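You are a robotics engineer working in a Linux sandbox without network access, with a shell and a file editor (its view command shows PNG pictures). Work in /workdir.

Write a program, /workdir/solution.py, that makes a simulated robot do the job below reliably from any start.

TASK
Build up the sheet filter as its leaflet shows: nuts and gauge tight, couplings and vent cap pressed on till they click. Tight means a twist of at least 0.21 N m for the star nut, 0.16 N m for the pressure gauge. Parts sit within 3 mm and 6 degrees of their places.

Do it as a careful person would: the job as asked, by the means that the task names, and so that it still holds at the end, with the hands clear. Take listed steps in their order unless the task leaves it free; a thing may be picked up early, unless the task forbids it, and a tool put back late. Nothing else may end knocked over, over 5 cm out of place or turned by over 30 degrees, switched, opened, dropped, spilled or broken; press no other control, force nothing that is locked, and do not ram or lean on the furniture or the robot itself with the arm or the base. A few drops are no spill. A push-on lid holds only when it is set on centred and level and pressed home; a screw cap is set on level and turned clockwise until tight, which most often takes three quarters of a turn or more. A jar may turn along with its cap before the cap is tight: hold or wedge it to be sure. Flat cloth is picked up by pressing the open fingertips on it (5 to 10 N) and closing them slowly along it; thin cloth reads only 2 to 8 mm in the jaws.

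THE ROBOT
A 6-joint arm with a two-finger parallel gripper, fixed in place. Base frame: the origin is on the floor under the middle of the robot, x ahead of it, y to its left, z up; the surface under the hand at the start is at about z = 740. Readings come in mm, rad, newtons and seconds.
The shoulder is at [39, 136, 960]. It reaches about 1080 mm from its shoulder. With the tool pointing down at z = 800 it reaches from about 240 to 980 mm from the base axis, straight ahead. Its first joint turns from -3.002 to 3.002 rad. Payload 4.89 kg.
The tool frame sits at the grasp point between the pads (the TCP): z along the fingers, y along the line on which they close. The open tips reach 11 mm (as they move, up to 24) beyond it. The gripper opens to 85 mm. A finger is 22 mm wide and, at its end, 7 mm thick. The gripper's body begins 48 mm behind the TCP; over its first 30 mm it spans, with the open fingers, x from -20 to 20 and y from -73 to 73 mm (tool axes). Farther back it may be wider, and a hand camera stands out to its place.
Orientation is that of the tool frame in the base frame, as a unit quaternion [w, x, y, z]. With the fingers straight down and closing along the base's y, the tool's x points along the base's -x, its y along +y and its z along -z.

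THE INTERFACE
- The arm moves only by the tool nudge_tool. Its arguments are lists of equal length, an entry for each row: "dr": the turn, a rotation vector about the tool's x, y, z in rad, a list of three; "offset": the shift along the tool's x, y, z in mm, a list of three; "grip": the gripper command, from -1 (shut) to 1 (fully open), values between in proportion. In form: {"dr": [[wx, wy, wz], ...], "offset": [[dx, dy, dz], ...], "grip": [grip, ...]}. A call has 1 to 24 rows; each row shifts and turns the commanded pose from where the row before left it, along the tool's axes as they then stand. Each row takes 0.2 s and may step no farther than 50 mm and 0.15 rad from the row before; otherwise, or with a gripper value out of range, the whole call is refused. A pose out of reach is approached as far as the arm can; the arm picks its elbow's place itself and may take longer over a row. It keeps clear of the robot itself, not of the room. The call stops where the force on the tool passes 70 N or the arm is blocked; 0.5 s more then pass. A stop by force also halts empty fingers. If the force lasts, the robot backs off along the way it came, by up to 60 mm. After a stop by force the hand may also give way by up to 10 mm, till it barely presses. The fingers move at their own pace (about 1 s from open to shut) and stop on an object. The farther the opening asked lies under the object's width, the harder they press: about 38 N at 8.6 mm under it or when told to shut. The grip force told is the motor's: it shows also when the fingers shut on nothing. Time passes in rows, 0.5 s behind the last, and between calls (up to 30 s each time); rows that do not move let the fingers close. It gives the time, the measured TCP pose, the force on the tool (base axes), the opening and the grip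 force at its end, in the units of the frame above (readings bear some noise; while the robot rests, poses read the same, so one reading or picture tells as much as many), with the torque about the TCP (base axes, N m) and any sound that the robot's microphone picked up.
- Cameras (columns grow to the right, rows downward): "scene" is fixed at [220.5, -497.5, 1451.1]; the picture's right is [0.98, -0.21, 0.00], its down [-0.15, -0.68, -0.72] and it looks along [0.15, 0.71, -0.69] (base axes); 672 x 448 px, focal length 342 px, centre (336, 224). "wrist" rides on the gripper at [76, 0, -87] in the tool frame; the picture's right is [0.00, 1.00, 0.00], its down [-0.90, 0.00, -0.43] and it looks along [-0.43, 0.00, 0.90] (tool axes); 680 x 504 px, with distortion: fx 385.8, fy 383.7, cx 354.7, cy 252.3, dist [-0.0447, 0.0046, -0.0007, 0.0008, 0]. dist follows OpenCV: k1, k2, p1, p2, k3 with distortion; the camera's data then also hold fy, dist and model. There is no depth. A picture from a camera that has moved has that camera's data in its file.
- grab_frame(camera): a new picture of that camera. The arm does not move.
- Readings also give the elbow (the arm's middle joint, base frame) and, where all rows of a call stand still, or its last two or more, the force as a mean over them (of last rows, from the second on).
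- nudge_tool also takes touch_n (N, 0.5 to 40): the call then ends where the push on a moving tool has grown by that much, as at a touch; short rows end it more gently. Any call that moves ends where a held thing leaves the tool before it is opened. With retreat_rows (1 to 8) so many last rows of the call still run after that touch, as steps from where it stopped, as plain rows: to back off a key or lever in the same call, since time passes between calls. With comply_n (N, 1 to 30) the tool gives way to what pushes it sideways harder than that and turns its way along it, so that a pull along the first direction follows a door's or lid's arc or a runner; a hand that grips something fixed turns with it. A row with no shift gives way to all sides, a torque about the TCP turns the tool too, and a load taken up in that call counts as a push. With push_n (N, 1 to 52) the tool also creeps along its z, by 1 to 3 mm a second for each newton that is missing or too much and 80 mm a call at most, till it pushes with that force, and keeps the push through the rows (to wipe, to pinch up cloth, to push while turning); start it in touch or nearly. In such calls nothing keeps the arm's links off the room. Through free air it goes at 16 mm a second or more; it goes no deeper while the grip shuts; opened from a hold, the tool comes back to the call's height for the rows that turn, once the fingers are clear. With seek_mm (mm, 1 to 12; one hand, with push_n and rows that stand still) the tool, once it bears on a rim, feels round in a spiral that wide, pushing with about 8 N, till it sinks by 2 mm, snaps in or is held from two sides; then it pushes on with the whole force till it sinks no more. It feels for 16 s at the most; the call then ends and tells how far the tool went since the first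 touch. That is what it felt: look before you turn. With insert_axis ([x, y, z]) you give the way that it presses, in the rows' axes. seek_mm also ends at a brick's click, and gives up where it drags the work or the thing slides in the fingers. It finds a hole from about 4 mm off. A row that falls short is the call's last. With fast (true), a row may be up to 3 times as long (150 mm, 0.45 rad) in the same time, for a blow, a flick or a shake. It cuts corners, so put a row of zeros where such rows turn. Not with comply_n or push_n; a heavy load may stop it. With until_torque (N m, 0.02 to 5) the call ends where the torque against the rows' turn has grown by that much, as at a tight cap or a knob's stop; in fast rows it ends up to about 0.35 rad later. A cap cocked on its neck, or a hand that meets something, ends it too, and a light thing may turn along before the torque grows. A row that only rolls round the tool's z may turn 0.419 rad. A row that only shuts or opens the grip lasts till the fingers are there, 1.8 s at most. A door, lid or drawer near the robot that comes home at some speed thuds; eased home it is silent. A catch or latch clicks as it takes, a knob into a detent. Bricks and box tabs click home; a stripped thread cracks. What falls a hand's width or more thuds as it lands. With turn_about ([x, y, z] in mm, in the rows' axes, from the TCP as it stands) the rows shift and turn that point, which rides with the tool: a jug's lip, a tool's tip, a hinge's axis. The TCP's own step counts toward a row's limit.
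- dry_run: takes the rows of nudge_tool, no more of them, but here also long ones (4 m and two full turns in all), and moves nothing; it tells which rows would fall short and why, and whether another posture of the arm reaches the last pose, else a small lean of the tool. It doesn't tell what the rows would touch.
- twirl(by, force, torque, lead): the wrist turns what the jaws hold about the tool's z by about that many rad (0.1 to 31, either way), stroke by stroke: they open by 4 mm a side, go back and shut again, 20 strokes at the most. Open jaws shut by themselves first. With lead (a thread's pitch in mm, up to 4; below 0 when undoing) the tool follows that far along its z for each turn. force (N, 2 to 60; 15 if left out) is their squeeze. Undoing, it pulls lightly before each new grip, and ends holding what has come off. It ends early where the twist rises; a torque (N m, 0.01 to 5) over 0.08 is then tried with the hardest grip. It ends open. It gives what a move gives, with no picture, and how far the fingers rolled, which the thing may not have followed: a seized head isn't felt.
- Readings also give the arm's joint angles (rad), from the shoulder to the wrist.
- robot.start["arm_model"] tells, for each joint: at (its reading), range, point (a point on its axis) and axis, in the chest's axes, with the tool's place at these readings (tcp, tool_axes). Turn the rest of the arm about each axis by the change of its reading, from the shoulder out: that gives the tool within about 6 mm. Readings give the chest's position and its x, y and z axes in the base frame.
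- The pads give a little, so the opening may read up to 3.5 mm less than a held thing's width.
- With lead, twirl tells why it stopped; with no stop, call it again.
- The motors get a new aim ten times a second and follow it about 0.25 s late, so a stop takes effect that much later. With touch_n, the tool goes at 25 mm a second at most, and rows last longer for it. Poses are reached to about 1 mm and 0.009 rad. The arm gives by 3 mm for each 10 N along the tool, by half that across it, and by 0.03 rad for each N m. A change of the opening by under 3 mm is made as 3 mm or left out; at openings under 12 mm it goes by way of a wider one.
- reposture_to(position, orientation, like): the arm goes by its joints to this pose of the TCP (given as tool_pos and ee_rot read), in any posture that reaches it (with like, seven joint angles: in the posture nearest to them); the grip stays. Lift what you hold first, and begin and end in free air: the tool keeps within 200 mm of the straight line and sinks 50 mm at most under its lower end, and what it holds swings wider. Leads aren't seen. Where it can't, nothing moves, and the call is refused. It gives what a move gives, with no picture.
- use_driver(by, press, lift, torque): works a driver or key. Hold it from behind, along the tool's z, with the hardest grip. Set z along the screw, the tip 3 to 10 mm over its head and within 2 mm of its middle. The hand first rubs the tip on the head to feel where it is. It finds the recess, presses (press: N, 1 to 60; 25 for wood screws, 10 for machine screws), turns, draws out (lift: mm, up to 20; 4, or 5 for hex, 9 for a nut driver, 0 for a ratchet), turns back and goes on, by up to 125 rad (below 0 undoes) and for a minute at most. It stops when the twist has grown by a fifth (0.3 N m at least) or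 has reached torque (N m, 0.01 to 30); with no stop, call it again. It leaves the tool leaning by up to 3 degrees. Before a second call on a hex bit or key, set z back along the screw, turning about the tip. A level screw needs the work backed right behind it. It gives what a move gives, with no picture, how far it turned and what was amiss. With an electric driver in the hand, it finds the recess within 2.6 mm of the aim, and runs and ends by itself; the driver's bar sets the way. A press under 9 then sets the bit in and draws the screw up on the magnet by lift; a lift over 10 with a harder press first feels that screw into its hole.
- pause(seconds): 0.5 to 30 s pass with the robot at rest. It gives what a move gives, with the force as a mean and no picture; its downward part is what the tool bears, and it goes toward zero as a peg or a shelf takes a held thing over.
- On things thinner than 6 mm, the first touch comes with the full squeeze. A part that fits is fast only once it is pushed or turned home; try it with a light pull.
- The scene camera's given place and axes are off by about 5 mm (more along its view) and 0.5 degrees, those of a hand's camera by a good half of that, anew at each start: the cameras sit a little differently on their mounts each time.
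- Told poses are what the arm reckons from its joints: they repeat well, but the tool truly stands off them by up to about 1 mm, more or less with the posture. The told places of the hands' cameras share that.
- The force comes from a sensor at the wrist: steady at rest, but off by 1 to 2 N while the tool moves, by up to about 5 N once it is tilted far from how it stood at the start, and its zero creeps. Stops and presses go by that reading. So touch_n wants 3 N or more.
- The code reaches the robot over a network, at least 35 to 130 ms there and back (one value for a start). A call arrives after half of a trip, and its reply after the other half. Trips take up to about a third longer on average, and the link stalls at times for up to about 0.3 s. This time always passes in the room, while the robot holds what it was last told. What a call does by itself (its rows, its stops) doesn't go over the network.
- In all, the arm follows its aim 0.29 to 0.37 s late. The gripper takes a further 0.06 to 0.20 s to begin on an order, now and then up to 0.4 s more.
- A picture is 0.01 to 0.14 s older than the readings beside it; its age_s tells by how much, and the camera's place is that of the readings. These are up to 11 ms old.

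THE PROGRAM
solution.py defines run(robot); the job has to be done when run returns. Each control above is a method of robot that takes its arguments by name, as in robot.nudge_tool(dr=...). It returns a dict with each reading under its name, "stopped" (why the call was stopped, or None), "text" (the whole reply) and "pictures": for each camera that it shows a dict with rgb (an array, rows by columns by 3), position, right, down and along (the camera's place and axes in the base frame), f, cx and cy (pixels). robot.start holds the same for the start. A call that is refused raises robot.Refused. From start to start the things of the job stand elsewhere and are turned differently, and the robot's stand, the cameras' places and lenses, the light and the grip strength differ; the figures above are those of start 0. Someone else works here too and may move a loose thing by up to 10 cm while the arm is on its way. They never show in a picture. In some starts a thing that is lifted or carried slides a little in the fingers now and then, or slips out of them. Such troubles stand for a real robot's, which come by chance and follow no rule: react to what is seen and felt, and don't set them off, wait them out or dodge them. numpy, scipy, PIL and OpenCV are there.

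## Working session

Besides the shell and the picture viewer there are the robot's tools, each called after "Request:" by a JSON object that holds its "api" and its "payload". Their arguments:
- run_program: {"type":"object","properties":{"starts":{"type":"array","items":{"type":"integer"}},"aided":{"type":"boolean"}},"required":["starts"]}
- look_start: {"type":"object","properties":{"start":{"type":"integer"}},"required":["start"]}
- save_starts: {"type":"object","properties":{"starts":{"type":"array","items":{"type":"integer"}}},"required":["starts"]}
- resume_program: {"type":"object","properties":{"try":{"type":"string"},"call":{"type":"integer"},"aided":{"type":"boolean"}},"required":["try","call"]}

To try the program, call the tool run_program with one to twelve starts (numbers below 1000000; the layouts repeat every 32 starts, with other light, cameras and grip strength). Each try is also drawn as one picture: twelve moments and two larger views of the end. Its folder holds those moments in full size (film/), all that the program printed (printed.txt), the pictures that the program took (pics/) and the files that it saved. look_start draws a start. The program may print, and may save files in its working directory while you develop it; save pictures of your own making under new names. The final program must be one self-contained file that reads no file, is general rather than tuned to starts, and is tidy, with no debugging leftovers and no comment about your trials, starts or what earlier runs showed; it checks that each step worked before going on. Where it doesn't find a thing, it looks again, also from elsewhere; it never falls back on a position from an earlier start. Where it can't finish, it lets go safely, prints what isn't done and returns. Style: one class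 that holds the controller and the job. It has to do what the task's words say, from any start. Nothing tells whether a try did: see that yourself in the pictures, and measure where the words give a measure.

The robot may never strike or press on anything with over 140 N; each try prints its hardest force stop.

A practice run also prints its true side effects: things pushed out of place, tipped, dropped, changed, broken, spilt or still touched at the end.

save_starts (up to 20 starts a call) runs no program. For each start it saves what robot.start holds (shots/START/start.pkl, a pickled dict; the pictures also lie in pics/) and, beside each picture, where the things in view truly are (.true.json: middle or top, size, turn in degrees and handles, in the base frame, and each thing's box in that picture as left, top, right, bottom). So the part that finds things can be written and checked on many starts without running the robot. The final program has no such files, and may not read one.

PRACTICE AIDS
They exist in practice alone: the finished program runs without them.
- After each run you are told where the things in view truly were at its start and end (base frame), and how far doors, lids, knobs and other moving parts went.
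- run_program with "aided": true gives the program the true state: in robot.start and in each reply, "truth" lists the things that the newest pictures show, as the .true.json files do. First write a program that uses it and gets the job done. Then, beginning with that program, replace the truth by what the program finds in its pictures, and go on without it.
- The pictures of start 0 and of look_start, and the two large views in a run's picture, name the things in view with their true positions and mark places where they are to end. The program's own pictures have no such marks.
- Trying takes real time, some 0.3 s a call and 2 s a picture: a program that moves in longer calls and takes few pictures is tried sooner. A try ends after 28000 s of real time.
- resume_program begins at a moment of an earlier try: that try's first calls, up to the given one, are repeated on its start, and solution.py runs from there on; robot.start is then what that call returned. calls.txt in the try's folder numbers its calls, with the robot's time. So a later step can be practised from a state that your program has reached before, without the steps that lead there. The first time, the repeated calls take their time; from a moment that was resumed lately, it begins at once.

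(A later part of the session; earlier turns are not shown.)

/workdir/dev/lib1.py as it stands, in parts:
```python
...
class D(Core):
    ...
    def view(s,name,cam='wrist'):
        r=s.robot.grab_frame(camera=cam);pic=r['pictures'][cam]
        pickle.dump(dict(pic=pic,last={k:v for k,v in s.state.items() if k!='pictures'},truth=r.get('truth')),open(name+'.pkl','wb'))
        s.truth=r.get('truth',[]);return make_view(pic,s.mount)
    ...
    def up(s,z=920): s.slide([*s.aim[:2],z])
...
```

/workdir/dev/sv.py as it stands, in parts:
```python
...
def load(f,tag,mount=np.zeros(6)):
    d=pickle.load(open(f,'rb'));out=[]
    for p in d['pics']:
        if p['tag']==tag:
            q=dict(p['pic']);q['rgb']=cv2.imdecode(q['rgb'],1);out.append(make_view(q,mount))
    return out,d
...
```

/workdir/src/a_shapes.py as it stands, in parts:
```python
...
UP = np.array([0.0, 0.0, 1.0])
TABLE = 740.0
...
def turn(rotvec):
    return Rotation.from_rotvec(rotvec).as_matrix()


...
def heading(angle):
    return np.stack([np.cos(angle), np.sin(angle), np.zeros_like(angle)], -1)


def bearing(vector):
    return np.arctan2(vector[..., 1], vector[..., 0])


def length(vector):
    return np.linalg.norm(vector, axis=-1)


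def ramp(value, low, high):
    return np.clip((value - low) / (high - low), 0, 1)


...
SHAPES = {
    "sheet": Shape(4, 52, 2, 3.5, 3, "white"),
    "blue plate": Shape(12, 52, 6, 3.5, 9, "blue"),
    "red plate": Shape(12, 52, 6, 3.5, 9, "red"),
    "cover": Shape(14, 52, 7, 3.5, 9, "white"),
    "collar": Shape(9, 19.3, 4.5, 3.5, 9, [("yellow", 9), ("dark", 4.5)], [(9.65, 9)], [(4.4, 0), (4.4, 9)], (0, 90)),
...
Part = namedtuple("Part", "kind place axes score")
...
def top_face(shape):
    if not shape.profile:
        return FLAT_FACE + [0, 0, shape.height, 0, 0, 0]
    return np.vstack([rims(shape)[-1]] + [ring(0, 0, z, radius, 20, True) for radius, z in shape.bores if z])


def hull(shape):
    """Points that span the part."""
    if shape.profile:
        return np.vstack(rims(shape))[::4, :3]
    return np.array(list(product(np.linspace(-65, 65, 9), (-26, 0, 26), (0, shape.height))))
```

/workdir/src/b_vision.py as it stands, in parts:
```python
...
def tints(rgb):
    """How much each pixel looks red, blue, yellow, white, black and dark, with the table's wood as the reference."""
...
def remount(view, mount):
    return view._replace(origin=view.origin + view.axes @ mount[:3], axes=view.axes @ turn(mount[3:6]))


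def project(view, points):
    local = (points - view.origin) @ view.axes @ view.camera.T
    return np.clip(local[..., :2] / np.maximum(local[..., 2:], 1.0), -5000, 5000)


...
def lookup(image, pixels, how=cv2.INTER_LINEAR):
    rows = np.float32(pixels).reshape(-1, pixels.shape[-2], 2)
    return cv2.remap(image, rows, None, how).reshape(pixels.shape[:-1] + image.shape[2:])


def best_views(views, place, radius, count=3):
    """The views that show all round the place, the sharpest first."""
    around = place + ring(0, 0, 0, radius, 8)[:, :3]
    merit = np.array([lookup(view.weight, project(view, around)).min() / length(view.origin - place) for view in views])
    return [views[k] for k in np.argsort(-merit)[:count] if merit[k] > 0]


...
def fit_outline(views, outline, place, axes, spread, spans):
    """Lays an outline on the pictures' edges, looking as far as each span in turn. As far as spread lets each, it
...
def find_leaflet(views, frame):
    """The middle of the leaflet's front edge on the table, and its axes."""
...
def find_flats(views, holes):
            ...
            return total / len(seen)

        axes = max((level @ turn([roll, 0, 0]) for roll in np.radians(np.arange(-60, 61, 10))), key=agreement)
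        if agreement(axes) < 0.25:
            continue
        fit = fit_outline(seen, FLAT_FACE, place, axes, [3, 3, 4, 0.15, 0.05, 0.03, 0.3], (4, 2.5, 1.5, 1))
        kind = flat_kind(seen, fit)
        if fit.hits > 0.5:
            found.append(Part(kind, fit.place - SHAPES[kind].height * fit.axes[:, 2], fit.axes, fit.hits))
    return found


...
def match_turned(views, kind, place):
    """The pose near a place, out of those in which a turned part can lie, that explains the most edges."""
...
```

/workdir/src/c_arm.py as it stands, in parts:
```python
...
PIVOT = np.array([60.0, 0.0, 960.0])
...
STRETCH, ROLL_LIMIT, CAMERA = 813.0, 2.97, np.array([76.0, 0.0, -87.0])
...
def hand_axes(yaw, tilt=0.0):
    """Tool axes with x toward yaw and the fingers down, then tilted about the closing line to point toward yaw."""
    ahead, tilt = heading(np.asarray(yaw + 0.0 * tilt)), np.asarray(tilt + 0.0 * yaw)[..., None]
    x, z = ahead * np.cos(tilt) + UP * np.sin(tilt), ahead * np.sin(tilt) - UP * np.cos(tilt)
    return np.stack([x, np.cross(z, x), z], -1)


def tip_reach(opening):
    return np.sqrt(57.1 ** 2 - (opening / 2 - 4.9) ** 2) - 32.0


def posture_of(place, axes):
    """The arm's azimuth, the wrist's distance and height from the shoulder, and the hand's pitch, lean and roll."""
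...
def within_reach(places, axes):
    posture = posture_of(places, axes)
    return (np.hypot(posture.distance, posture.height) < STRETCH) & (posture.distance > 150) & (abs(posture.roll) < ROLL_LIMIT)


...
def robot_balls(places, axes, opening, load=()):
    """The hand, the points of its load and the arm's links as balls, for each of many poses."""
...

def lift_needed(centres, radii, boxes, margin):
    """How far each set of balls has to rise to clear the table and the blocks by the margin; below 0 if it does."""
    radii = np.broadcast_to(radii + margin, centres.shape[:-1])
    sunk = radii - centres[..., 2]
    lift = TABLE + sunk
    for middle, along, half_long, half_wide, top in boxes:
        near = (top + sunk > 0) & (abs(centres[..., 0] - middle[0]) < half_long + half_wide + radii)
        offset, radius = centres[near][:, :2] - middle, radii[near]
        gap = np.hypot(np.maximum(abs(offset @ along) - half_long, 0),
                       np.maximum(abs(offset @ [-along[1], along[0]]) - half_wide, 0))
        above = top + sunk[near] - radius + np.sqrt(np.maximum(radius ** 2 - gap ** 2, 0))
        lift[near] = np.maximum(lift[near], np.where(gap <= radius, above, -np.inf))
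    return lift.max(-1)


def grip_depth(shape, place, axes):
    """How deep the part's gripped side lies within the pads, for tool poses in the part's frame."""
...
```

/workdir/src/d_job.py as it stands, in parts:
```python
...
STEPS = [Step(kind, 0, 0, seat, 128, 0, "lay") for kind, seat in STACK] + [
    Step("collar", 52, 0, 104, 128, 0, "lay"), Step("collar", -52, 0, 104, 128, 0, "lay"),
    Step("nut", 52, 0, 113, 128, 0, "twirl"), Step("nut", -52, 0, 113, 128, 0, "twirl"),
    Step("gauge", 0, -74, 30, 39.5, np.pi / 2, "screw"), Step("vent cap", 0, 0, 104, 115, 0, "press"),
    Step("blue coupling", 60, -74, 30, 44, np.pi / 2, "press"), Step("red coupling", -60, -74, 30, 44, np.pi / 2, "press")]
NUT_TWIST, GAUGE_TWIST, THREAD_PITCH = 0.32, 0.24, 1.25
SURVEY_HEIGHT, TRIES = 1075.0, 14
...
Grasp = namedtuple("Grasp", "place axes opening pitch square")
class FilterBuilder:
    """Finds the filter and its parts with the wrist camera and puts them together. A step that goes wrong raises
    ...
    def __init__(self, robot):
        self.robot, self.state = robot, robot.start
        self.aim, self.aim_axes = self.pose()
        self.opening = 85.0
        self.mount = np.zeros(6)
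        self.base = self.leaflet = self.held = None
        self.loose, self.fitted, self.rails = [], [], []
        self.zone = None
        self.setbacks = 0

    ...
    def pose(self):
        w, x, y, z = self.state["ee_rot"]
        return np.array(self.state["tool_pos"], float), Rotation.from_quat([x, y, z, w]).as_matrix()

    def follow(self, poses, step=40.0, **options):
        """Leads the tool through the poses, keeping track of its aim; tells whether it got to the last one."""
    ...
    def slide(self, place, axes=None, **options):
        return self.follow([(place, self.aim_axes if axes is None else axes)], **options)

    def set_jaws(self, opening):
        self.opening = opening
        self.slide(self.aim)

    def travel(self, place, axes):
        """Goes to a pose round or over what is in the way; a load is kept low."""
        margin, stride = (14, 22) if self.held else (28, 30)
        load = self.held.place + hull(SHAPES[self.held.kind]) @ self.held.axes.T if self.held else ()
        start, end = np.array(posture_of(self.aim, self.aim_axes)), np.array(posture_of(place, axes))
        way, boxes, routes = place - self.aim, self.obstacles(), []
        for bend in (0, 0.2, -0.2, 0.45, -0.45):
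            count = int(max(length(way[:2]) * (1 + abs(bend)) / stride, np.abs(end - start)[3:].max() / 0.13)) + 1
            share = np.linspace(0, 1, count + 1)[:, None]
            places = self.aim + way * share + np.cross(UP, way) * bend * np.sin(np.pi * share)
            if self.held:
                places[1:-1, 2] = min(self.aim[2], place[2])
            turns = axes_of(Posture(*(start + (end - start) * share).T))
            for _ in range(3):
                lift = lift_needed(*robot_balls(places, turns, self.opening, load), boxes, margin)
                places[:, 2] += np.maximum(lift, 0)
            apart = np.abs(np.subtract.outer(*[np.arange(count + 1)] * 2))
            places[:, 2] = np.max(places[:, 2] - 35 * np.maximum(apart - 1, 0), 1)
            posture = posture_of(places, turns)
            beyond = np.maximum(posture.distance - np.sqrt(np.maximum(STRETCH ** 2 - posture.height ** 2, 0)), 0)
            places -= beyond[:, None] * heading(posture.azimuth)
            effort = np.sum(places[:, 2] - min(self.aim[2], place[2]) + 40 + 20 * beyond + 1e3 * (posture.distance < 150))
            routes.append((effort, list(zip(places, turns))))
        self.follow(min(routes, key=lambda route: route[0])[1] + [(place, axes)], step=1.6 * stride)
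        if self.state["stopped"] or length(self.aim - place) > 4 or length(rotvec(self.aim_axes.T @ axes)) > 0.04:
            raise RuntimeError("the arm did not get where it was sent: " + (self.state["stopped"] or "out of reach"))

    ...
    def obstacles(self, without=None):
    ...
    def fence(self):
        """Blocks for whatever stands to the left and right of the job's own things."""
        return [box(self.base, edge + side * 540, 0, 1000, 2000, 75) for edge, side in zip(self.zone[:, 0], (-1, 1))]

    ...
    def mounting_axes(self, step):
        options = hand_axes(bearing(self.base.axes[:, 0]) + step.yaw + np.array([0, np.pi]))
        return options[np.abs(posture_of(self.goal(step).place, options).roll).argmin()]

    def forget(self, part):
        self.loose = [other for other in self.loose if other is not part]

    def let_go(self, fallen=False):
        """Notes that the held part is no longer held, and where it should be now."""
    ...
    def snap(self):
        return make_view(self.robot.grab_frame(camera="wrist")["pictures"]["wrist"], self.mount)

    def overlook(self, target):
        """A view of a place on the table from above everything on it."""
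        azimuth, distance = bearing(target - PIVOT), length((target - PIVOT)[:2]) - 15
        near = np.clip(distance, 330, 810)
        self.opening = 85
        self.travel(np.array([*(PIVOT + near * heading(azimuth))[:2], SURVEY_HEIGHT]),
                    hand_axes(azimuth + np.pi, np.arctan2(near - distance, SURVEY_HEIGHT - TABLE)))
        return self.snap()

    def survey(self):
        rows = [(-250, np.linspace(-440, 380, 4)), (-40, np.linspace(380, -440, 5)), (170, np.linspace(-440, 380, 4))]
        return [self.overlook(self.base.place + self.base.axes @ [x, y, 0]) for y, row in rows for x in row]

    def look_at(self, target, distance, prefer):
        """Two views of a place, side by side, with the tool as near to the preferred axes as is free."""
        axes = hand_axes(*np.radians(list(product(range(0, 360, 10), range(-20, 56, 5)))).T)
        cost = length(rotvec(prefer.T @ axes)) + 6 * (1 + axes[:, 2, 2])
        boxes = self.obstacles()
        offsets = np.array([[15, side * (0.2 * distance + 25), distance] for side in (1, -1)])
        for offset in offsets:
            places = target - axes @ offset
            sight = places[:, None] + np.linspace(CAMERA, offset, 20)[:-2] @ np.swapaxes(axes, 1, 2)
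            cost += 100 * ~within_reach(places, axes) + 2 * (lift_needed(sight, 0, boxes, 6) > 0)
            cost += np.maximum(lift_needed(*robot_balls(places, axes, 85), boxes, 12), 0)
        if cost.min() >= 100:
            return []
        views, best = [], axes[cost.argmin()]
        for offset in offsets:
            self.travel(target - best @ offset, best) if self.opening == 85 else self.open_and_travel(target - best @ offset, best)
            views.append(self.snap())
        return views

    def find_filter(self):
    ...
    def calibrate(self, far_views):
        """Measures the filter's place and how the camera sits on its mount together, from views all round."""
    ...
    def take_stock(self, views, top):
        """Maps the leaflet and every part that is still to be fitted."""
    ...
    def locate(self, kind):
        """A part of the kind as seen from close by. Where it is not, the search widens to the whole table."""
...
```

```bash
cd /workdir; export OMP_NUM_THREADS=1 OPENBLAS_NUM_THREADS=1; python - <<'E'
s=open('src/d_job.py').read()
s=s.replace('''    def travel(self, place, axes):
        """Goes to a pose round or over what is in the way; a load is kept low."""
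''','''    def travel(self, place, axes, opening=None):
        """Goes to a pose round or over what is in the way, setting the jaws once they are clear; a load is kept low."""
        opening = self.opening if opening is None else opening
''')
s=s.replace("robot_balls(places, turns, self.opening, load)","robot_balls(places, turns, opening, load)")
s=s.replace('''        self.follow(min(routes, key=lambda route: route[0])[1] + [(place, axes)], step=1.6 * stride)
''','''        route = min(routes, key=lambda route: route[0])[1]
        if opening != self.opening and route[0][0][2] > self.aim[2] + 1:
            self.follow(route[:1])
        self.opening = opening
        self.follow(route + [(place, axes)], step=1.6 * stride)
''')
s=s.replace('''        self.opening = 85
        self.travel(np.array([*(PIVOT + near * heading(azimuth))[:2], SURVEY_HEIGHT]),
                    hand_axes(azimuth + np.pi, np.arctan2(near - distance, SURVEY_HEIGHT - TABLE)))''','''        self.travel(np.array([*(PIVOT + near * heading(azimuth))[:2], SURVEY_HEIGHT]),
                    hand_axes(azimuth + np.pi, np.arctan2(near - distance, SURVEY_HEIGHT - TABLE)), 85)''')
s=s.replace("self.travel(target - best @ offset, best) if self.opening == 85 else self.open_and_travel(target - best @ offset, best)","self.travel(target - best @ offset, best, 85)")
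s+='''
    # ------------------------------------------------------------ choosing how to take a part

    def grasps(self, part, without=None):
        """The ways in which the hand can take a part as it lies, the best first."""
        shape, boxes = SHAPES[part.kind], self.obstacles(without or part)
        spins = range(0, 360, 30 if shape.ripple else 10) if shape.profile else (0, 180)
        shifts = (0, 4, -4, 8, -8) if shape.profile else (0, 20, -20, 40, -40)
        spin, pitch, shift = np.array(list(product(spins, range(-180, 180, 5), shifts))).T
        axes = part.axes @ hand_axes(np.radians(spin), np.radians(pitch))
        place = middle_of(part) + axes[..., 2] * (shape.bite - tip_reach(shape.width))
        place += shift[:, None] * heading(bearing(axes[..., 1]) + np.pi / 2)
        on_lobes = (spin % 60 > 0) & (shape.ripple > 0)
        usable = (axes[:, 2, 2] < -0.55) & (abs(axes[:, 2, 1]) < (0.27 if shape.profile else 0.87))
        usable &= within_reach(place, axes) & within_reach(place + 35 * UP, axes)
        if part.axes[2, 2] > 0.9 and length((part.place - PIVOT)[:2]) < 850 and shape.profile:
            usable &= (pitch % 20 == 0) & (spin % 30 == 0) | (pitch == 0)
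        place, axes, pitch, shift, on_lobes = (values[usable] for values in (place, axes, pitch, shift, on_lobes))
        square = (pitch == 0) & (shift == 0) & ~on_lobes
        found = []
        for gap in (13, 6) if len(place) else ():
            opening = shape.width + gap
            lift = np.max([lift_needed(*robot_balls(place, axes, width), boxes, 0.8) for width in (opening, shape.width)], 0)
            places = place + np.maximum(lift, 0)[:, None] * UP
            depth = grip_depth(shape, (places - part.place) @ part.axes, part.axes.T @ axes)
            balls = robot_balls(places + 8 * UP, axes, opening)
            crowding = sum(np.clip(lift_needed(*balls, blocks, margin), 0, 10) / 10
                           for blocks, margin in ((boxes, 4), (boxes, 8), (self.fence(), 8)))
            posture = posture_of(places, axes)
            cost = (3 * ~square + crowding + 0.6 * (gap < 10) + 0.5 * on_lobes - 0.2 * np.minimum(depth, 7) + 0.005 * abs(shift)
                    + 2 * (1 + axes[:, 2, 2]) + 6 * abs(axes[:, 2, 1]) * ~square + 0.1 * abs(posture.roll)
                    + ramp(np.hypot(posture.distance, posture.height), 790, STRETCH)
                    + 0.5 * self.setbacks * np.random.default_rng(self.setbacks).random(len(place)))
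            found += [(cost[k], Grasp(places[k], axes[k], opening, np.radians(pitch[k]), square[k]))
                      for k in np.flatnonzero((depth > 2.5) & (lift < shape.grip + 6))]
        return [grasp for _, grasp in sorted(found, key=lambda entry: entry[0])]

    def rests(self, held, grasp, tilt, without=None):
        """Free places on the table for a held part, with its axis at that tilt: (tool place, tool axes), the best first."""
        shape, boxes = SHAPES[held.kind], self.obstacles(without)
        if abs(grasp.pitch - tilt) > np.radians(56):
            return []
        grid = np.array(list(product(*(np.arange(low + 30, high - 30, 35) for low, high in self.zone.T[:2]), [0])))
        spots = self.base.place + grid @ self.base.axes.T
        room = lift_needed(spots[:, None] + 40 * UP, 0, boxes, 40 + (20 if shape.profile else 45)) if False else None
        return []
'''
s=s[:s.index("        grid = np.array(list(product(*(np.arange(low + 30")]
s+='''        grid = np.array(list(product(*(np.arange(low + 30, high - 30, 35) for low, high in self.zone.T[:2]), [0])))
        spots = self.base.place + grid @ self.base.axes.T
        room = np.min([gap_to(spots[:, :2], block) for block in boxes], 0) - (15 if shape.profile else 65)
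        distance = length((spots - PIVOT)[:, :2])
        cost = (length(spots - grasp.place) + 0.5 * length(spots - self.base.place) - 4 * np.minimum(room, 60)
                + 3 * np.maximum(distance - (700 if tilt else 800), 0))
        order = [k for k in np.argsort(cost) if room[k] > 12 and 380 < distance[k] < 890][:40]
        k, yaw = np.array(list(product(order, range(0, 360, 15))), int).reshape(-1, 2).T
        axes = hand_axes(np.radians(yaw), grasp.pitch - tilt)
        foot = ((held.place + hull(shape) @ held.axes.T) @ hand_axes(0.0, grasp.pitch - tilt)[2]).min()
        places = spots[k] - axes @ middle_of(held) * [1, 1, 0] - foot * UP
        lift = lift_needed(*robot_balls(places, axes, shape.width + 10), boxes, 0.8)
        crowded = lift_needed(*robot_balls(places + 14 * UP, axes, shape.width + 10), boxes, 10) > 0
        cost = cost[k] + 40 * abs(posture_of(places, axes).roll - posture_of(grasp.place, grasp.axes).roll) + 200 * crowded
        usable = (lift < (0.5 if shape.height > 15 else 4)) & within_reach(places, axes) & within_reach(places + 60 * UP, axes)
        return [(places[j], axes[j]) for j in np.argsort(cost) if usable[j]]

    def plan(self, part, moves, without):
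        """A grasp, and where to set the part down, such that after so many moves it can be taken square."""
        tried = {}
        for grasp in self.grasps(part, without):
            if grasp.square:
                return grasp, None
            held = in_hand(part, grasp.place, grasp.axes)
            for tilt in {0: (), 1: (0,), 2: (np.pi / 2, -np.pi / 2)}[moves]:
                tried[grasp.pitch] = tried.get(grasp.pitch, 0) + 1
                for place, axes in self.rests(held, grasp, tilt, without)[:30:10] if tried[grasp.pitch] <= 12 else ():
                    if self.plan(Part(part.kind, place + axes @ held.place, axes @ held.axes, 0), moves - 1, without):
                        return grasp, (place, axes)
        return None

    # ------------------------------------------------------------ handling a part

    def take(self, part, grasp):
        shape, along = SHAPES[part.kind], grasp.axes[:, 2]
        self.travel(grasp.place - 30 * along, grasp.axes, grasp.opening)
        self.slide(grasp.place - 20 * along, step=5)
        if not self.slide(grasp.place, step=5, touch_n=6):
            missing = length(self.aim - grasp.place)
            self.slide(self.aim - (1.5 if missing < 3.5 else 30) * along)
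            if missing >= 3.5:
                raise RuntimeError(f"the fingers met something on their way to the {part.kind}")
        self.set_jaws(shape.width - shape.squeeze)
        if self.state["gripper_force"] < 5 or abs(self.state["gripper_width"] - shape.width) > 4.5:
            raise RuntimeError(f"the jaws did not close on the {part.kind}")
        self.held = in_hand(part, *self.pose())
        self.held.place[1] -= middle_of(self.held)[1]
        self.forget(part)

    def release(self, width):
        self.set_jaws(width + 9)
        self.slide(self.aim - 35 * self.aim_axes[:, 2])

    def set_down(self, place, axes):
        self.travel(place + 15 * UP, axes)
        self.slide(place - 8 * UP, step=3, touch_n=3.5)
        self.slide(self.aim + 0.7 * UP)
        self.release(SHAPES[self.let_go().kind].width)

    def drag(self, part):
        """Draws a part that the jaws cannot take toward free room, with the shut fingertips pressed on it."""
        shape, boxes = SHAPES[part.kind], self.obstacles(part)
        points = part.place + hull(shape) @ part.axes.T
        if shape.profile:
            tops = np.array([[*middle_of(part)[:2], points[:, 2].max()]])
        else:
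            tops = part.place + np.array([[x, 0, shape.height] for x in (-48, -25, 25, 48)]) @ part.axes.T
        pulls = []
        for way in heading(np.radians(np.arange(0, 360, 15))):
            for reach in (60, 110):
                swept = points + np.linspace(15, reach, 8)[:, None, None] * way + 9 * UP
                ending = length((part.place + reach * way - PIVOT)[:2])
                pulls.append((max(ending, 850) + 8 * np.clip(lift_needed(swept, 0, boxes, 8), 0, 20).mean(), reach * way))
        pull = min(pulls, key=lambda entry: entry[0])[1]
        k, yaw, tilt = np.array(list(product(range(len(tops)), range(0, 360, 10), range(-30, 56, 5)))).T
        axes = hand_axes(np.radians(yaw), np.radians(tilt))
        places = tops[k] - tip_reach(0) * axes[..., 2] + 11 * np.sign(tilt)[:, None] * axes[..., 0]
        cost = abs(tilt) - 0.3 * (tops[k] - part.place) @ pull / length(pull)
        for share in (0, 0.5, 1):
            moved = places + share * pull
            cost += 1e3 * ~(within_reach(moved, axes) & within_reach(moved + 25 * UP, axes))
            cost += 20 * np.maximum(lift_needed(*robot_balls(moved, axes, 0), boxes, 3), 0)
        if cost.min() > 300:
            raise RuntimeError(f"the {part.kind} is out of the hand's reach")
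        place = places[cost.argmin()]
        self.travel(place + 20 * UP, axes[cost.argmin()], 0)
        self.slide(place - 5 * UP, step=3, touch_n=7)
        self.slide(self.aim + pull - UP, step=10)
        self.slide(self.aim + 25 * UP)
        self.forget(part)
        self.loose.append(part._replace(place=part.place + pull, score=np.inf))

    def fetch(self, kind):
        """Ends with a part of the kind held square, after bringing it nearer or standing it up if need be."""
        for _ in range(6):
            part = self.locate(kind)
            plans = (self.plan(part, moves, part) for moves in range(3 if SHAPES[kind].profile else 2))
            grasp, rest = next(filter(None, plans), (None, None))
            if grasp is None:
                self.drag(part)
                continue
            self.take(part, grasp)
            if rest is None:
                return
            self.set_down(*rest)
        raise RuntimeError(f"the {kind} could not be stood up within reach")

    def measure_hold(self):
        """Looks at the held part and notes how it sits in the fingers."""
        shape, view, (place, axes) = SHAPES[self.held.kind], self.snap(), self.pose()
        spread = [2, 0.7, 3, 0, 0, 0.1, 0.15] if shape.profile else [5, 1, 4, 0.02, 0.1, 0.03, 0.3]
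        square = axes @ np.diag([1, -1, -1])
        top = place + axes @ (self.held.place + shape.height * self.held.axes[:, 2])
        face = top_face(shape) - [0, 0, shape.height, 0, 0, 0]
        fit = max((fit_outline([view], face, top + shift * axes[:, 0], square, spread, (4, 2.5, 1.5, 1)) for shift in (0, -5, 5)),
                  key=lambda fit: fit.hits)
        if fit.hits < 0.55:
            raise RuntimeError(f"the {self.held.kind} does not sit square in the fingers")
        self.held = in_hand(self.held._replace(place=fit.place - shape.height * fit.axes[:, 2], axes=fit.axes), place, axes)

    # ------------------------------------------------------------ fitting a part

    def foot_height(self):
        place, axes = self.pose()
        return (place + axes @ self.held.place)[2] - TABLE

    def put_on(self, step):
        """Leads the held part down over its post till it bears, and lets go of it there."""
        shape, goal, axes = SHAPES[step.kind], self.goal(step), self.mounting_axes(step)

        def tool_at(height):
            return goal.place + (height - step.seat) * UP - axes @ self.held.place

        self.travel(tool_at(step.post + 16), axes)
        self.measure_hold()
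        if not shape.profile:
            axes = axes @ np.diag([1, -1, -1]) @ self.held.axes.T
        self.slide(tool_at(step.post + 7), axes, step=4)
        for aside in [(0, 0)] if shape.profile else [(0, 0), (1, 0), (-1, 0), (0, 1), (0, -1), (1, 1), (-1, -1), (1, -1), (-1, 1)]:
            aside = 0.9 * goal.axes[:, :2] @ aside
            if aside.any():
                self.follow([(self.aim + 2.5 * UP, axes), (tool_at(self.foot_height() + 2.5) + aside, axes)])
            self.slide(tool_at(step.seat - 4) + aside, step=5, touch_n=6)
            if self.foot_height() < step.seat + 6:
                break
        if shape.profile:
            self.follow([(self.aim, axes)] * 3, push_n=9, seek_mm=4)
        if self.foot_height() > (step.seat + 6 if step.finish == "lay" else step.post - 2.5):
            raise RuntimeError(f"the {step.kind} did not go over its post")
        self.let_go()

    def feel_top(self, step):
        """Sets the shut fingertips on the part; tells how much too high its top stands."""
        top = self.goal(step).place + (SHAPES[step.kind].height + tip_reach(0)) * UP
        self.travel(top + 22 * UP, self.mounting_axes(step), 0)
        self.slide(top - 5 * UP, step=4, touch_n=4)
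        return self.pose()[0][2] - top[2]

    def twirl_nut(self):
        for _ in range(5):
            self.state = self.robot.twirl(by=14, lead=THREAD_PITCH, torque=NUT_TWIST)
            self.aim, self.aim_axes = self.pose()
            if "rose to the torque" in self.state["text"]:
                return
        raise RuntimeError("the nut does not get tight")

    def screw_gauge(self, step):
        """Turns the gauge in short strokes, which keep the fingers clear of the stack, till the twist is reached."""
        shape, middle = SHAPES[step.kind], self.mounting_axes(step)
        place = np.array([*self.goal(step).place[:2], self.aim[2] + 1.5])
        for _ in range(36):
            self.set_jaws(shape.width + 8)
            self.slide(place, turn(0.5 * UP) @ middle)
            unloaded = self.state["wrist_torque"][2]
            self.set_jaws(shape.width - shape.squeeze)
            angle, twist = 0.5, 0.0
            while angle > -0.45 and twist < GAUGE_TWIST:
                angle = max(angle - (0.34 if twist < 0.05 else 0.08), -0.5)
                self.slide(place, turn(angle * UP) @ middle)
                twist = self.state["wrist_torque"][2] - unloaded
            if twist >= GAUGE_TWIST:
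                return
        raise RuntimeError("the gauge does not get tight")

    def make_fast(self, step):
        """Screws or presses the part home, and checks that it is."""
        shape, clicked = SHAPES[step.kind], "heard: snap" in self.state["text"]
        if step.finish == "twirl":
            self.twirl_nut()
        if step.finish == "screw":
            self.screw_gauge(step)
        self.release(shape.width)
        if step.finish == "lay":
            return
        proud = self.feel_top(step)
        for _ in range(3 if step.finish == "press" and -4 < proud < 9 else 0):
            self.follow([(self.aim, self.aim_axes)] * 8, push_n=52)
            clicked |= "heard: snap" in self.state["text"]
            if clicked:
                break
        self.slide(self.aim + 45 * UP)
        if not (clicked if step.finish == "press" else abs(proud) < 2.5):
            raise RuntimeError(f"the {step.kind} is not home")

    def is_laid(self, step):
        """Whether a flat part or collar that got away has come to lie in its place."""
        shape, goal = SHAPES[step.kind], self.goal(step)
        views = self.look_at(middle_of(goal), 150, self.mounting_axes(step))
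        face = top_face(shape)[:-20 if shape.profile else -64]
        fit = fit_outline(views, face, goal.place, goal.axes, [1, 1, 3, 0, 0, 0.01, 0.2], (2.5, 1.5, 1))
        return fit.hits > 0.7 and length(fit.place - goal.place) < 1.8

    def recover(self):
        """Frees the hand: what it holds is set down on the table."""
        if self.held:
            pitch = np.arctan2(-self.held.axes[0, 2], -self.held.axes[2, 2])
            grasp = Grasp(self.aim, self.aim_axes, self.opening, pitch, False)
            for tilt in (0, np.pi / 2, -np.pi / 2):
                for rest in self.rests(self.held, grasp, tilt)[:1]:
                    return self.set_down(*rest)
            self.slide(np.array([*self.aim[:2], TABLE + 15]), step=5, touch_n=4)
            self.let_go()
        self.release(min(self.state["gripper_width"], 76))

    def do_step(self, step):
        for self.setbacks in range(TRIES):
            try:
                if self.setbacks:
                    near_goal = length((self.aim - self.goal(step).place)[:2]) < 40
                    self.recover()
                    if step.finish == "lay" and near_goal and self.is_laid(step):
                        break
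                self.fetch(step.kind)
                self.put_on(step)
                self.make_fast(step)
                break
            except (RuntimeError, self.robot.Refused) as trouble:
                print(f"{step.kind}: {trouble}")
        else:
            raise RuntimeError(f"the {step.kind} could not be fitted")
        self.loose = [part for part in self.loose if part.kind != step.kind or part.score < np.inf]
        self.fitted.append(self.goal(step))

    def get_bearings(self):
        self.find_filter()
        views = self.survey()
        self.leaflet = find_leaflet(views, self.base)
        self.calibrate(views)
        self.take_stock([remount(view, self.mount) for view in views], 40)

    def build(self):
        try:
            self.get_bearings()
            for step in STEPS:
                self.do_step(step)
            print("The filter is built up.")
        except (RuntimeError, self.robot.Refused) as trouble:
            print(f"Stopped: {trouble}. Not fitted: " + ", ".join(step.kind for step in STEPS[len(self.fitted):]))
        self.slide(self.aim + 100 * UP)


def run(robot):
    FilterBuilder(robot).build()
'''
open('src/d_job.py','w').write(s)
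s=open('src/c_arm.py').read()
s=s.replace('''def lift_needed(''','''def gap_to(points, block):
    """The level distance of points from a block."""
    middle, along, half_long, half_wide, _ = block
    local = (points - middle) @ np.array([along, [-along[1], along[0]]]).T
    return length(np.maximum(abs(local) - [half_long, half_wide], 0))


def lift_needed(''')
s=s.replace('''    for middle, along, half_long, half_wide, top in boxes:
        near = (top + sunk > 0) & (abs(centres[..., 0] - middle[0]) < half_long + half_wide + radii)
        offset, radius = centres[near][:, :2] - middle, radii[near]
        gap = np.hypot(np.maximum(abs(offset @ along) - half_long, 0),
                       np.maximum(abs(offset @ [-along[1], along[0]]) - half_wide, 0))
''','''    for block in boxes:
        middle, _, half_long, half_wide, top = block
        near = (top + sunk > 0) & (abs(centres[..., 0] - middle[0]) < half_long + half_wide + radii)
        gap, radius = gap_to(centres[near][:, :2], block), radii[near]
''')
open('src/c_arm.py','w').write(s)
s=open('src/a_shapes.py').read()
s+='''

def middle_of(part):
    """The point of a part's axis at which the jaws take it."""
    return part.place + SHAPES[part.kind].grip * part.axes[:, 2]


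def in_hand(part, place, axes):
    """The part in the frame of a tool with that pose."""
    return part._replace(place=(part.place - place) @ axes, axes=axes.T @ part.axes)


def settled(part):
    """The part as it must lie if it is nearly level, or nearly on the table."""
    if part.axes[2, 2] > 0.998:
        part = part._replace(axes=turn(UP * bearing(part.axes[:, 0])))
    aloft = part.place[2] + (hull(SHAPES[part.kind]) @ part.axes[2]).min() - TABLE
    return part._replace(place=part.place - aloft * UP) if aloft < 2.5 else part
'''
open('src/a_shapes.py','w').write(s)
s=open('src/b_vision.py').read()
s=s.replace("found.append(Part(kind, fit.place - SHAPES[kind].height * fit.axes[:, 2], fit.axes, fit.hits))","found.append(settled(Part(kind, fit.place - SHAPES[kind].height * fit.axes[:, 2], fit.axes, fit.hits)))")
s+='''

def find_turned(views, kind, place):
    """The turned part near a place, if its edges and its colour show there."""
    shape, seen = SHAPES[kind], best_views(views, place, 18)
    if len(seen) < 2:
        return None
    part = match_turned(seen, kind, place)
    body = middle_of(part) + np.array(list(product((-0.22, 0, 0.22), repeat=3))) * shape.width
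    colour = max(np.mean(lookup(view.tints[shape.cues[0][0]], project(view, body))) for view in seen)
    part = part._replace(score=part.score + 0.2 * min(colour, 0.6))
    return settled(part) if part.score > 0.38 else None
'''
open('src/b_vision.py','w').write(s)
E
cat > dev/t.py <<'E'
from dev.sv import *
C=pickle.load(open('dev/cal2.pkl','rb'))
class R:
    start=dict(ee_rot=[0,0,1,0],tool_pos=[445,194,1079]);Refused=KeyError
for f in FILES[int(sys.argv[1]):int(sys.argv[2])]:
    V,d=load(f,'survey',C[f][2]);b=FilterBuilder(R());b.base=Part('base',C[f][0],C[f][1],1);t=time.time()
    b.take_stock(V,40)
    print(f[5:16],round(time.time()-t),len(b.loose),' '.join('%s:%.2f/%.0f'%(p.kind[:6],p.score,length(err(p,d['truth'])[0])) for p in b.loose))
E
(python -m dev.t 0 5 > /tmp/o1 2>&1 & python -m dev.t 5 10 > /tmp/o2 2>&1; wait); cat /tmp/o1 /tmp/o2
```

```text
019_start1/ 35 16 sheet:0.99/2 sheet:0.98/1 sheet:0.97/2 sheet:0.95/2 blue p:0.98/1 blue p:0.98/1 red pl:1.00/2 cover:1.00/1 collar:0.79/1 collar:0.67/1 nut:0.68/1 nut:0.68/1 gauge:0.71/2 vent c:0.77/1 blue c:0.54/0 red co:0.56/1
020_start0/ 31 16 sheet:0.99/2 sheet:0.97/1 sheet:0.94/1 sheet:0.92/1 blue p:1.00/1 blue p:0.97/1 red pl:0.99/1 cover:1.00/1 collar:0.73/1 collar:0.71/2 nut:0.67/0 nut:0.64/1 gauge:0.71/2 vent c:0.77/0 blue c:0.59/1 red co:0.50/1
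020_start11 32 16 sheet:0.93/4 sheet:0.88/4 sheet:0.79/1 sheet:0.72/2 blue p:0.85/1 blue p:0.73/3 red pl:0.78/3 cover:0.95/6 collar:0.65/2 collar:0.60/3 nut:0.59/2 nut:0.56/3 gauge:0.70/2 vent c:0.79/3 blue c:0.50/2 red co:0.46/3
020_start19 28 16 sheet:0.99/2 sheet:0.96/2 sheet:0.94/2 sheet:0.92/2 blue p:0.96/1 blue p:0.95/1 red pl:0.84/0 cover:0.98/1 collar:0.71/1 collar:0.71/1 nut:0.66/1 nut:0.60/1 gauge:0.74/1 vent c:0.77/1 blue c:0.53/1 red co:0.48/1
020_start20 33 16 sheet:0.95/3 sheet:0.91/1 sheet:0.84/1 sheet:0.84/1 blue p:0.95/3 blue p:0.88/1 red pl:0.92/1 cover:0.95/1 collar:0.73/1 collar:0.67/1 nut:0.67/1 nut:0.61/1 gauge:0.71/0 vent c:0.77/1 blue c:0.62/1 red co:0.46/1
020_start21 30 16 sheet:0.97/2 sheet:0.96/1 sheet:0.92/2 sheet:0.88/2 blue p:1.00/1 blue p:0.99/1 red pl:0.96/1 cover:0.97/2 collar:0.69/1 collar:0.67/1 nut:0.63/1 nut:0.62/2 gauge:0.70/1 vent c:0.73/1 blue c:0.52/1 red co:0.50/1
020_start22 31 16 sheet:0.93/2 sheet:0.93/2 sheet:0.92/2 sheet:0.89/2 blue p:1.00/2 blue p:0.98/1 red pl:0.90/1 cover:1.00/1 collar:0.72/2 collar:0.70/1 nut:0.65/0 nut:0.64/0 gauge:0.77/1 vent c:0.72/1 blue c:0.53/1 red co:0.46/1
020_start26 33 16 sheet:0.93/2 sheet:0.92/2 sheet:0.90/2 sheet:0.86/2 blue p:0.96/2 blue p:0.88/2 red pl:0.96/3 cover:1.00/3 collar:0.73/3 collar:0.69/2 nut:0.64/2 nut:0.59/2 gauge:0.77/2 vent c:0.83/2 blue c:0.49/3 red co:0.50/2
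020_start29 42 16 sheet:1.00/1 sheet:1.00/303 sheet:0.98/1 sheet:0.98/2 blue p:1.00/1 blue p:1.00/1 red pl:1.00/1 cover:1.00/1 collar:0.79/1 collar:0.41/716 nut:0.66/1 nut:0.65/1 gauge:0.73/1 vent c:0.82/0 blue c:0.56/1 red co:0.56/1
020_start4/ 31 16 sheet:0.99/2 sheet:0.99/2 sheet:0.97/2 sheet:0.92/2 blue p:0.98/1 blue p:0.98/2 red pl:0.99/2 cover:1.00/2 collar:0.78/2 collar:0.71/1 nut:0.70/2 nut:0.68/2 gauge:0.76/1 vent c:0.79/2 blue c:0.52/2 red co:0.49/2
```

```bash
cd /workdir && ls && wc -l src/* && cat src/a_shapes.py
```

```text
dev
mk.sh
old
pics
runs
shots
solution.py
src
start0
  126 src/a_shapes.py
  304 src/b_vision.py
  132 src/c_arm.py
  596 src/d_job.py
 1158 total
"""Builds up the sheet filter as its leaflet shows. Lengths are in mm, angles in rad."""
from collections import namedtuple
from itertools import combinations, product

import cv2
import numpy as np
from scipy.spatial.transform import Rotation

UP = np.array([0.0, 0.0, 1.0])
TABLE = 740.0


# ---------------------------------------------------------------- geometry

def turn(rotvec):
    return Rotation.from_rotvec(rotvec).as_matrix()


def rotvec(axes):
    return Rotation.from_matrix(axes).as_rotvec()


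def heading(angle):
    return np.stack([np.cos(angle), np.sin(angle), np.zeros_like(angle)], -1)


def bearing(vector):
    return np.arctan2(vector[..., 1], vector[..., 0])


def length(vector):
    return np.linalg.norm(vector, axis=-1)


def ramp(value, low, high):
    return np.clip((value - low) / (high - low), 0, 1)


def ring(x, y, z, radius, count=32, hole=False, ripple=0.0):
    """Points of a circle, or with ripple of a six-lobed star, each with the normal that leads off the face."""
    angle = (np.arange(count) + 0.5) * 2 * np.pi / count
    out = heading(angle - np.arctan(-6 * ripple * np.sin(6 * angle) / radius))
    points = [x, y, z] + (radius + ripple * np.cos(6 * angle))[:, None] * heading(angle)
    return np.hstack([points, -out if hole else out])


def oblong(x, y, z, long, wide, gap=2.5):
    """Points of a rectangle, each with the normal that leads off the face."""
    rows = []
    for out, reach, side in zip(heading(np.arange(4) * np.pi / 2), [long, wide] * 2, [wide, long] * 2):
        for along in np.linspace(2 - side / 2, side / 2 - 2, round(side / gap)):
            rows.append([*([x, y, z] + out * reach / 2 + np.cross(UP, out) * along), *out])
    return np.array(rows)


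# ---------------------------------------------------------------- the parts

# A part's frame has its origin in the middle of its foot and z up, as the part sits in the filter.
# profile: (radius, top) of each cylinder from the foot up; bores: (radius, height) of openings; rests: tilts in
# degrees in which it can lie; cues: (tint, radius) of the patches that give it away; width, grip: where the jaws
# take it; bite: how far the tips go past that height; squeeze: how far under the width the jaws are sent.
Shape = namedtuple("Shape", "height width grip bite squeeze cues profile bores rests ripple", defaults=[(), (), (), 0])
SHAPES = {
    "sheet": Shape(4, 52, 2, 3.5, 3, "white"),
    "blue plate": Shape(12, 52, 6, 3.5, 9, "blue"),
    "red plate": Shape(12, 52, 6, 3.5, 9, "red"),
    "cover": Shape(14, 52, 7, 3.5, 9, "white"),
    "collar": Shape(9, 19.3, 4.5, 3.5, 9, [("yellow", 9), ("dark", 4.5)], [(9.65, 9)], [(4.4, 0), (4.4, 9)], (0, 90)),
    "nut": Shape(20, 28.7, 14, 7, 9, [("black", 15), ("dark", 12)], [(9, 8), (14.8, 20)], [(4, 0), (4, 20)],
                 (0, 53, 90, 180), 1.2),
    "gauge": Shape(30, 35.4, 22, 5, 9, [("white", 15)], [(7.5, 14), (17.7, 30)], [(4, 0)], (0, 54, 90, 180)),
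    "vent cap": Shape(18, 16, 9, 3.5, 6, [("yellow", 9)], [(8, 18)], [(4, 0)], (0, 90, 180)),
    "blue coupling": Shape(44, 21, 11, 6, 9, [("blue", 11)], [(10.4, 21), (3.3, 44)], [(5, 0)], (0, 90)),
    "red coupling": Shape(44, 21, 11, 6, 9, [("red", 11)], [(10.4, 21), (3.3, 44)], [(5, 0)], (0, 90)),
}
FLAT_LENGTH, HOLE_SPACING = 130.0, 104.0
FLAT_FACE = np.vstack([oblong(0, 0, 0, FLAT_LENGTH, 52), ring(52, 0, 0, 4.9, hole=True), ring(-52, 0, 0, 4.9, hole=True)])

# The filter's frame has its origin on the table between the rods, x from the red port's side to the blue one's,
# and y away from the manifold.
BASE_EDGES = np.vstack([oblong(0, -28, 7.2, 198, 147.3, 6), oblong(0, -74, 29.2, 147, 25, 6),
                        oblong(0, 0, 37.2, 128.8, 51, 6), ring(60, -74, 31, 12.5, 20), ring(-60, -74, 31, 12.5, 20)])
BASE_MARKS = np.vstack([ring(52, 0, 128, 3.3), ring(-52, 0, 128, 3.3), ring(60, -74, 44, 4.1, 20),
                        ring(-60, -74, 44, 4.1, 20), ring(0, -74, 39.4, 3, 12)])
Part = namedtuple("Part", "kind place axes score")


def rims(shape):
    """The circles of a turned part, the top face's last."""
    rows, low = [], 0
    for radius, top in shape.profile:
        ripple = shape.ripple * (top == shape.height)
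        rows += [ring(0, 0, z, radius, round(3.3 * radius), ripple=ripple) for z in (low, top)]
        low = top
    return rows


def top_face(shape):
    if not shape.profile:
        return FLAT_FACE + [0, 0, shape.height, 0, 0, 0]
    return np.vstack([rims(shape)[-1]] + [ring(0, 0, z, radius, 20, True) for radius, z in shape.bores if z])


def hull(shape):
    """Points that span the part."""
    if shape.profile:
        return np.vstack(rims(shape))[::4, :3]
    return np.array(list(product(np.linspace(-65, 65, 9), (-26, 0, 26), (0, shape.height))))


def middle_of(part):
    """The point of a part's axis at which the jaws take it."""
    return part.place + SHAPES[part.kind].grip * part.axes[:, 2]


def in_hand(part, place, axes):
    """The part in the frame of a tool with that pose."""
    return part._replace(place=(part.place - place) @ axes, axes=axes.T @ part.axes)


def settled(part):
    """The part as it must lie if it is nearly level, or nearly on the table."""
    if part.axes[2, 2] > 0.998:
        part = part._replace(axes=turn(UP * bearing(part.axes[:, 0])))
    aloft = part.place[2] + (hull(SHAPES[part.kind]) @ part.axes[2]).min() - TABLE
    return part._replace(place=part.place - aloft * UP) if aloft < 2.5 else part
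```

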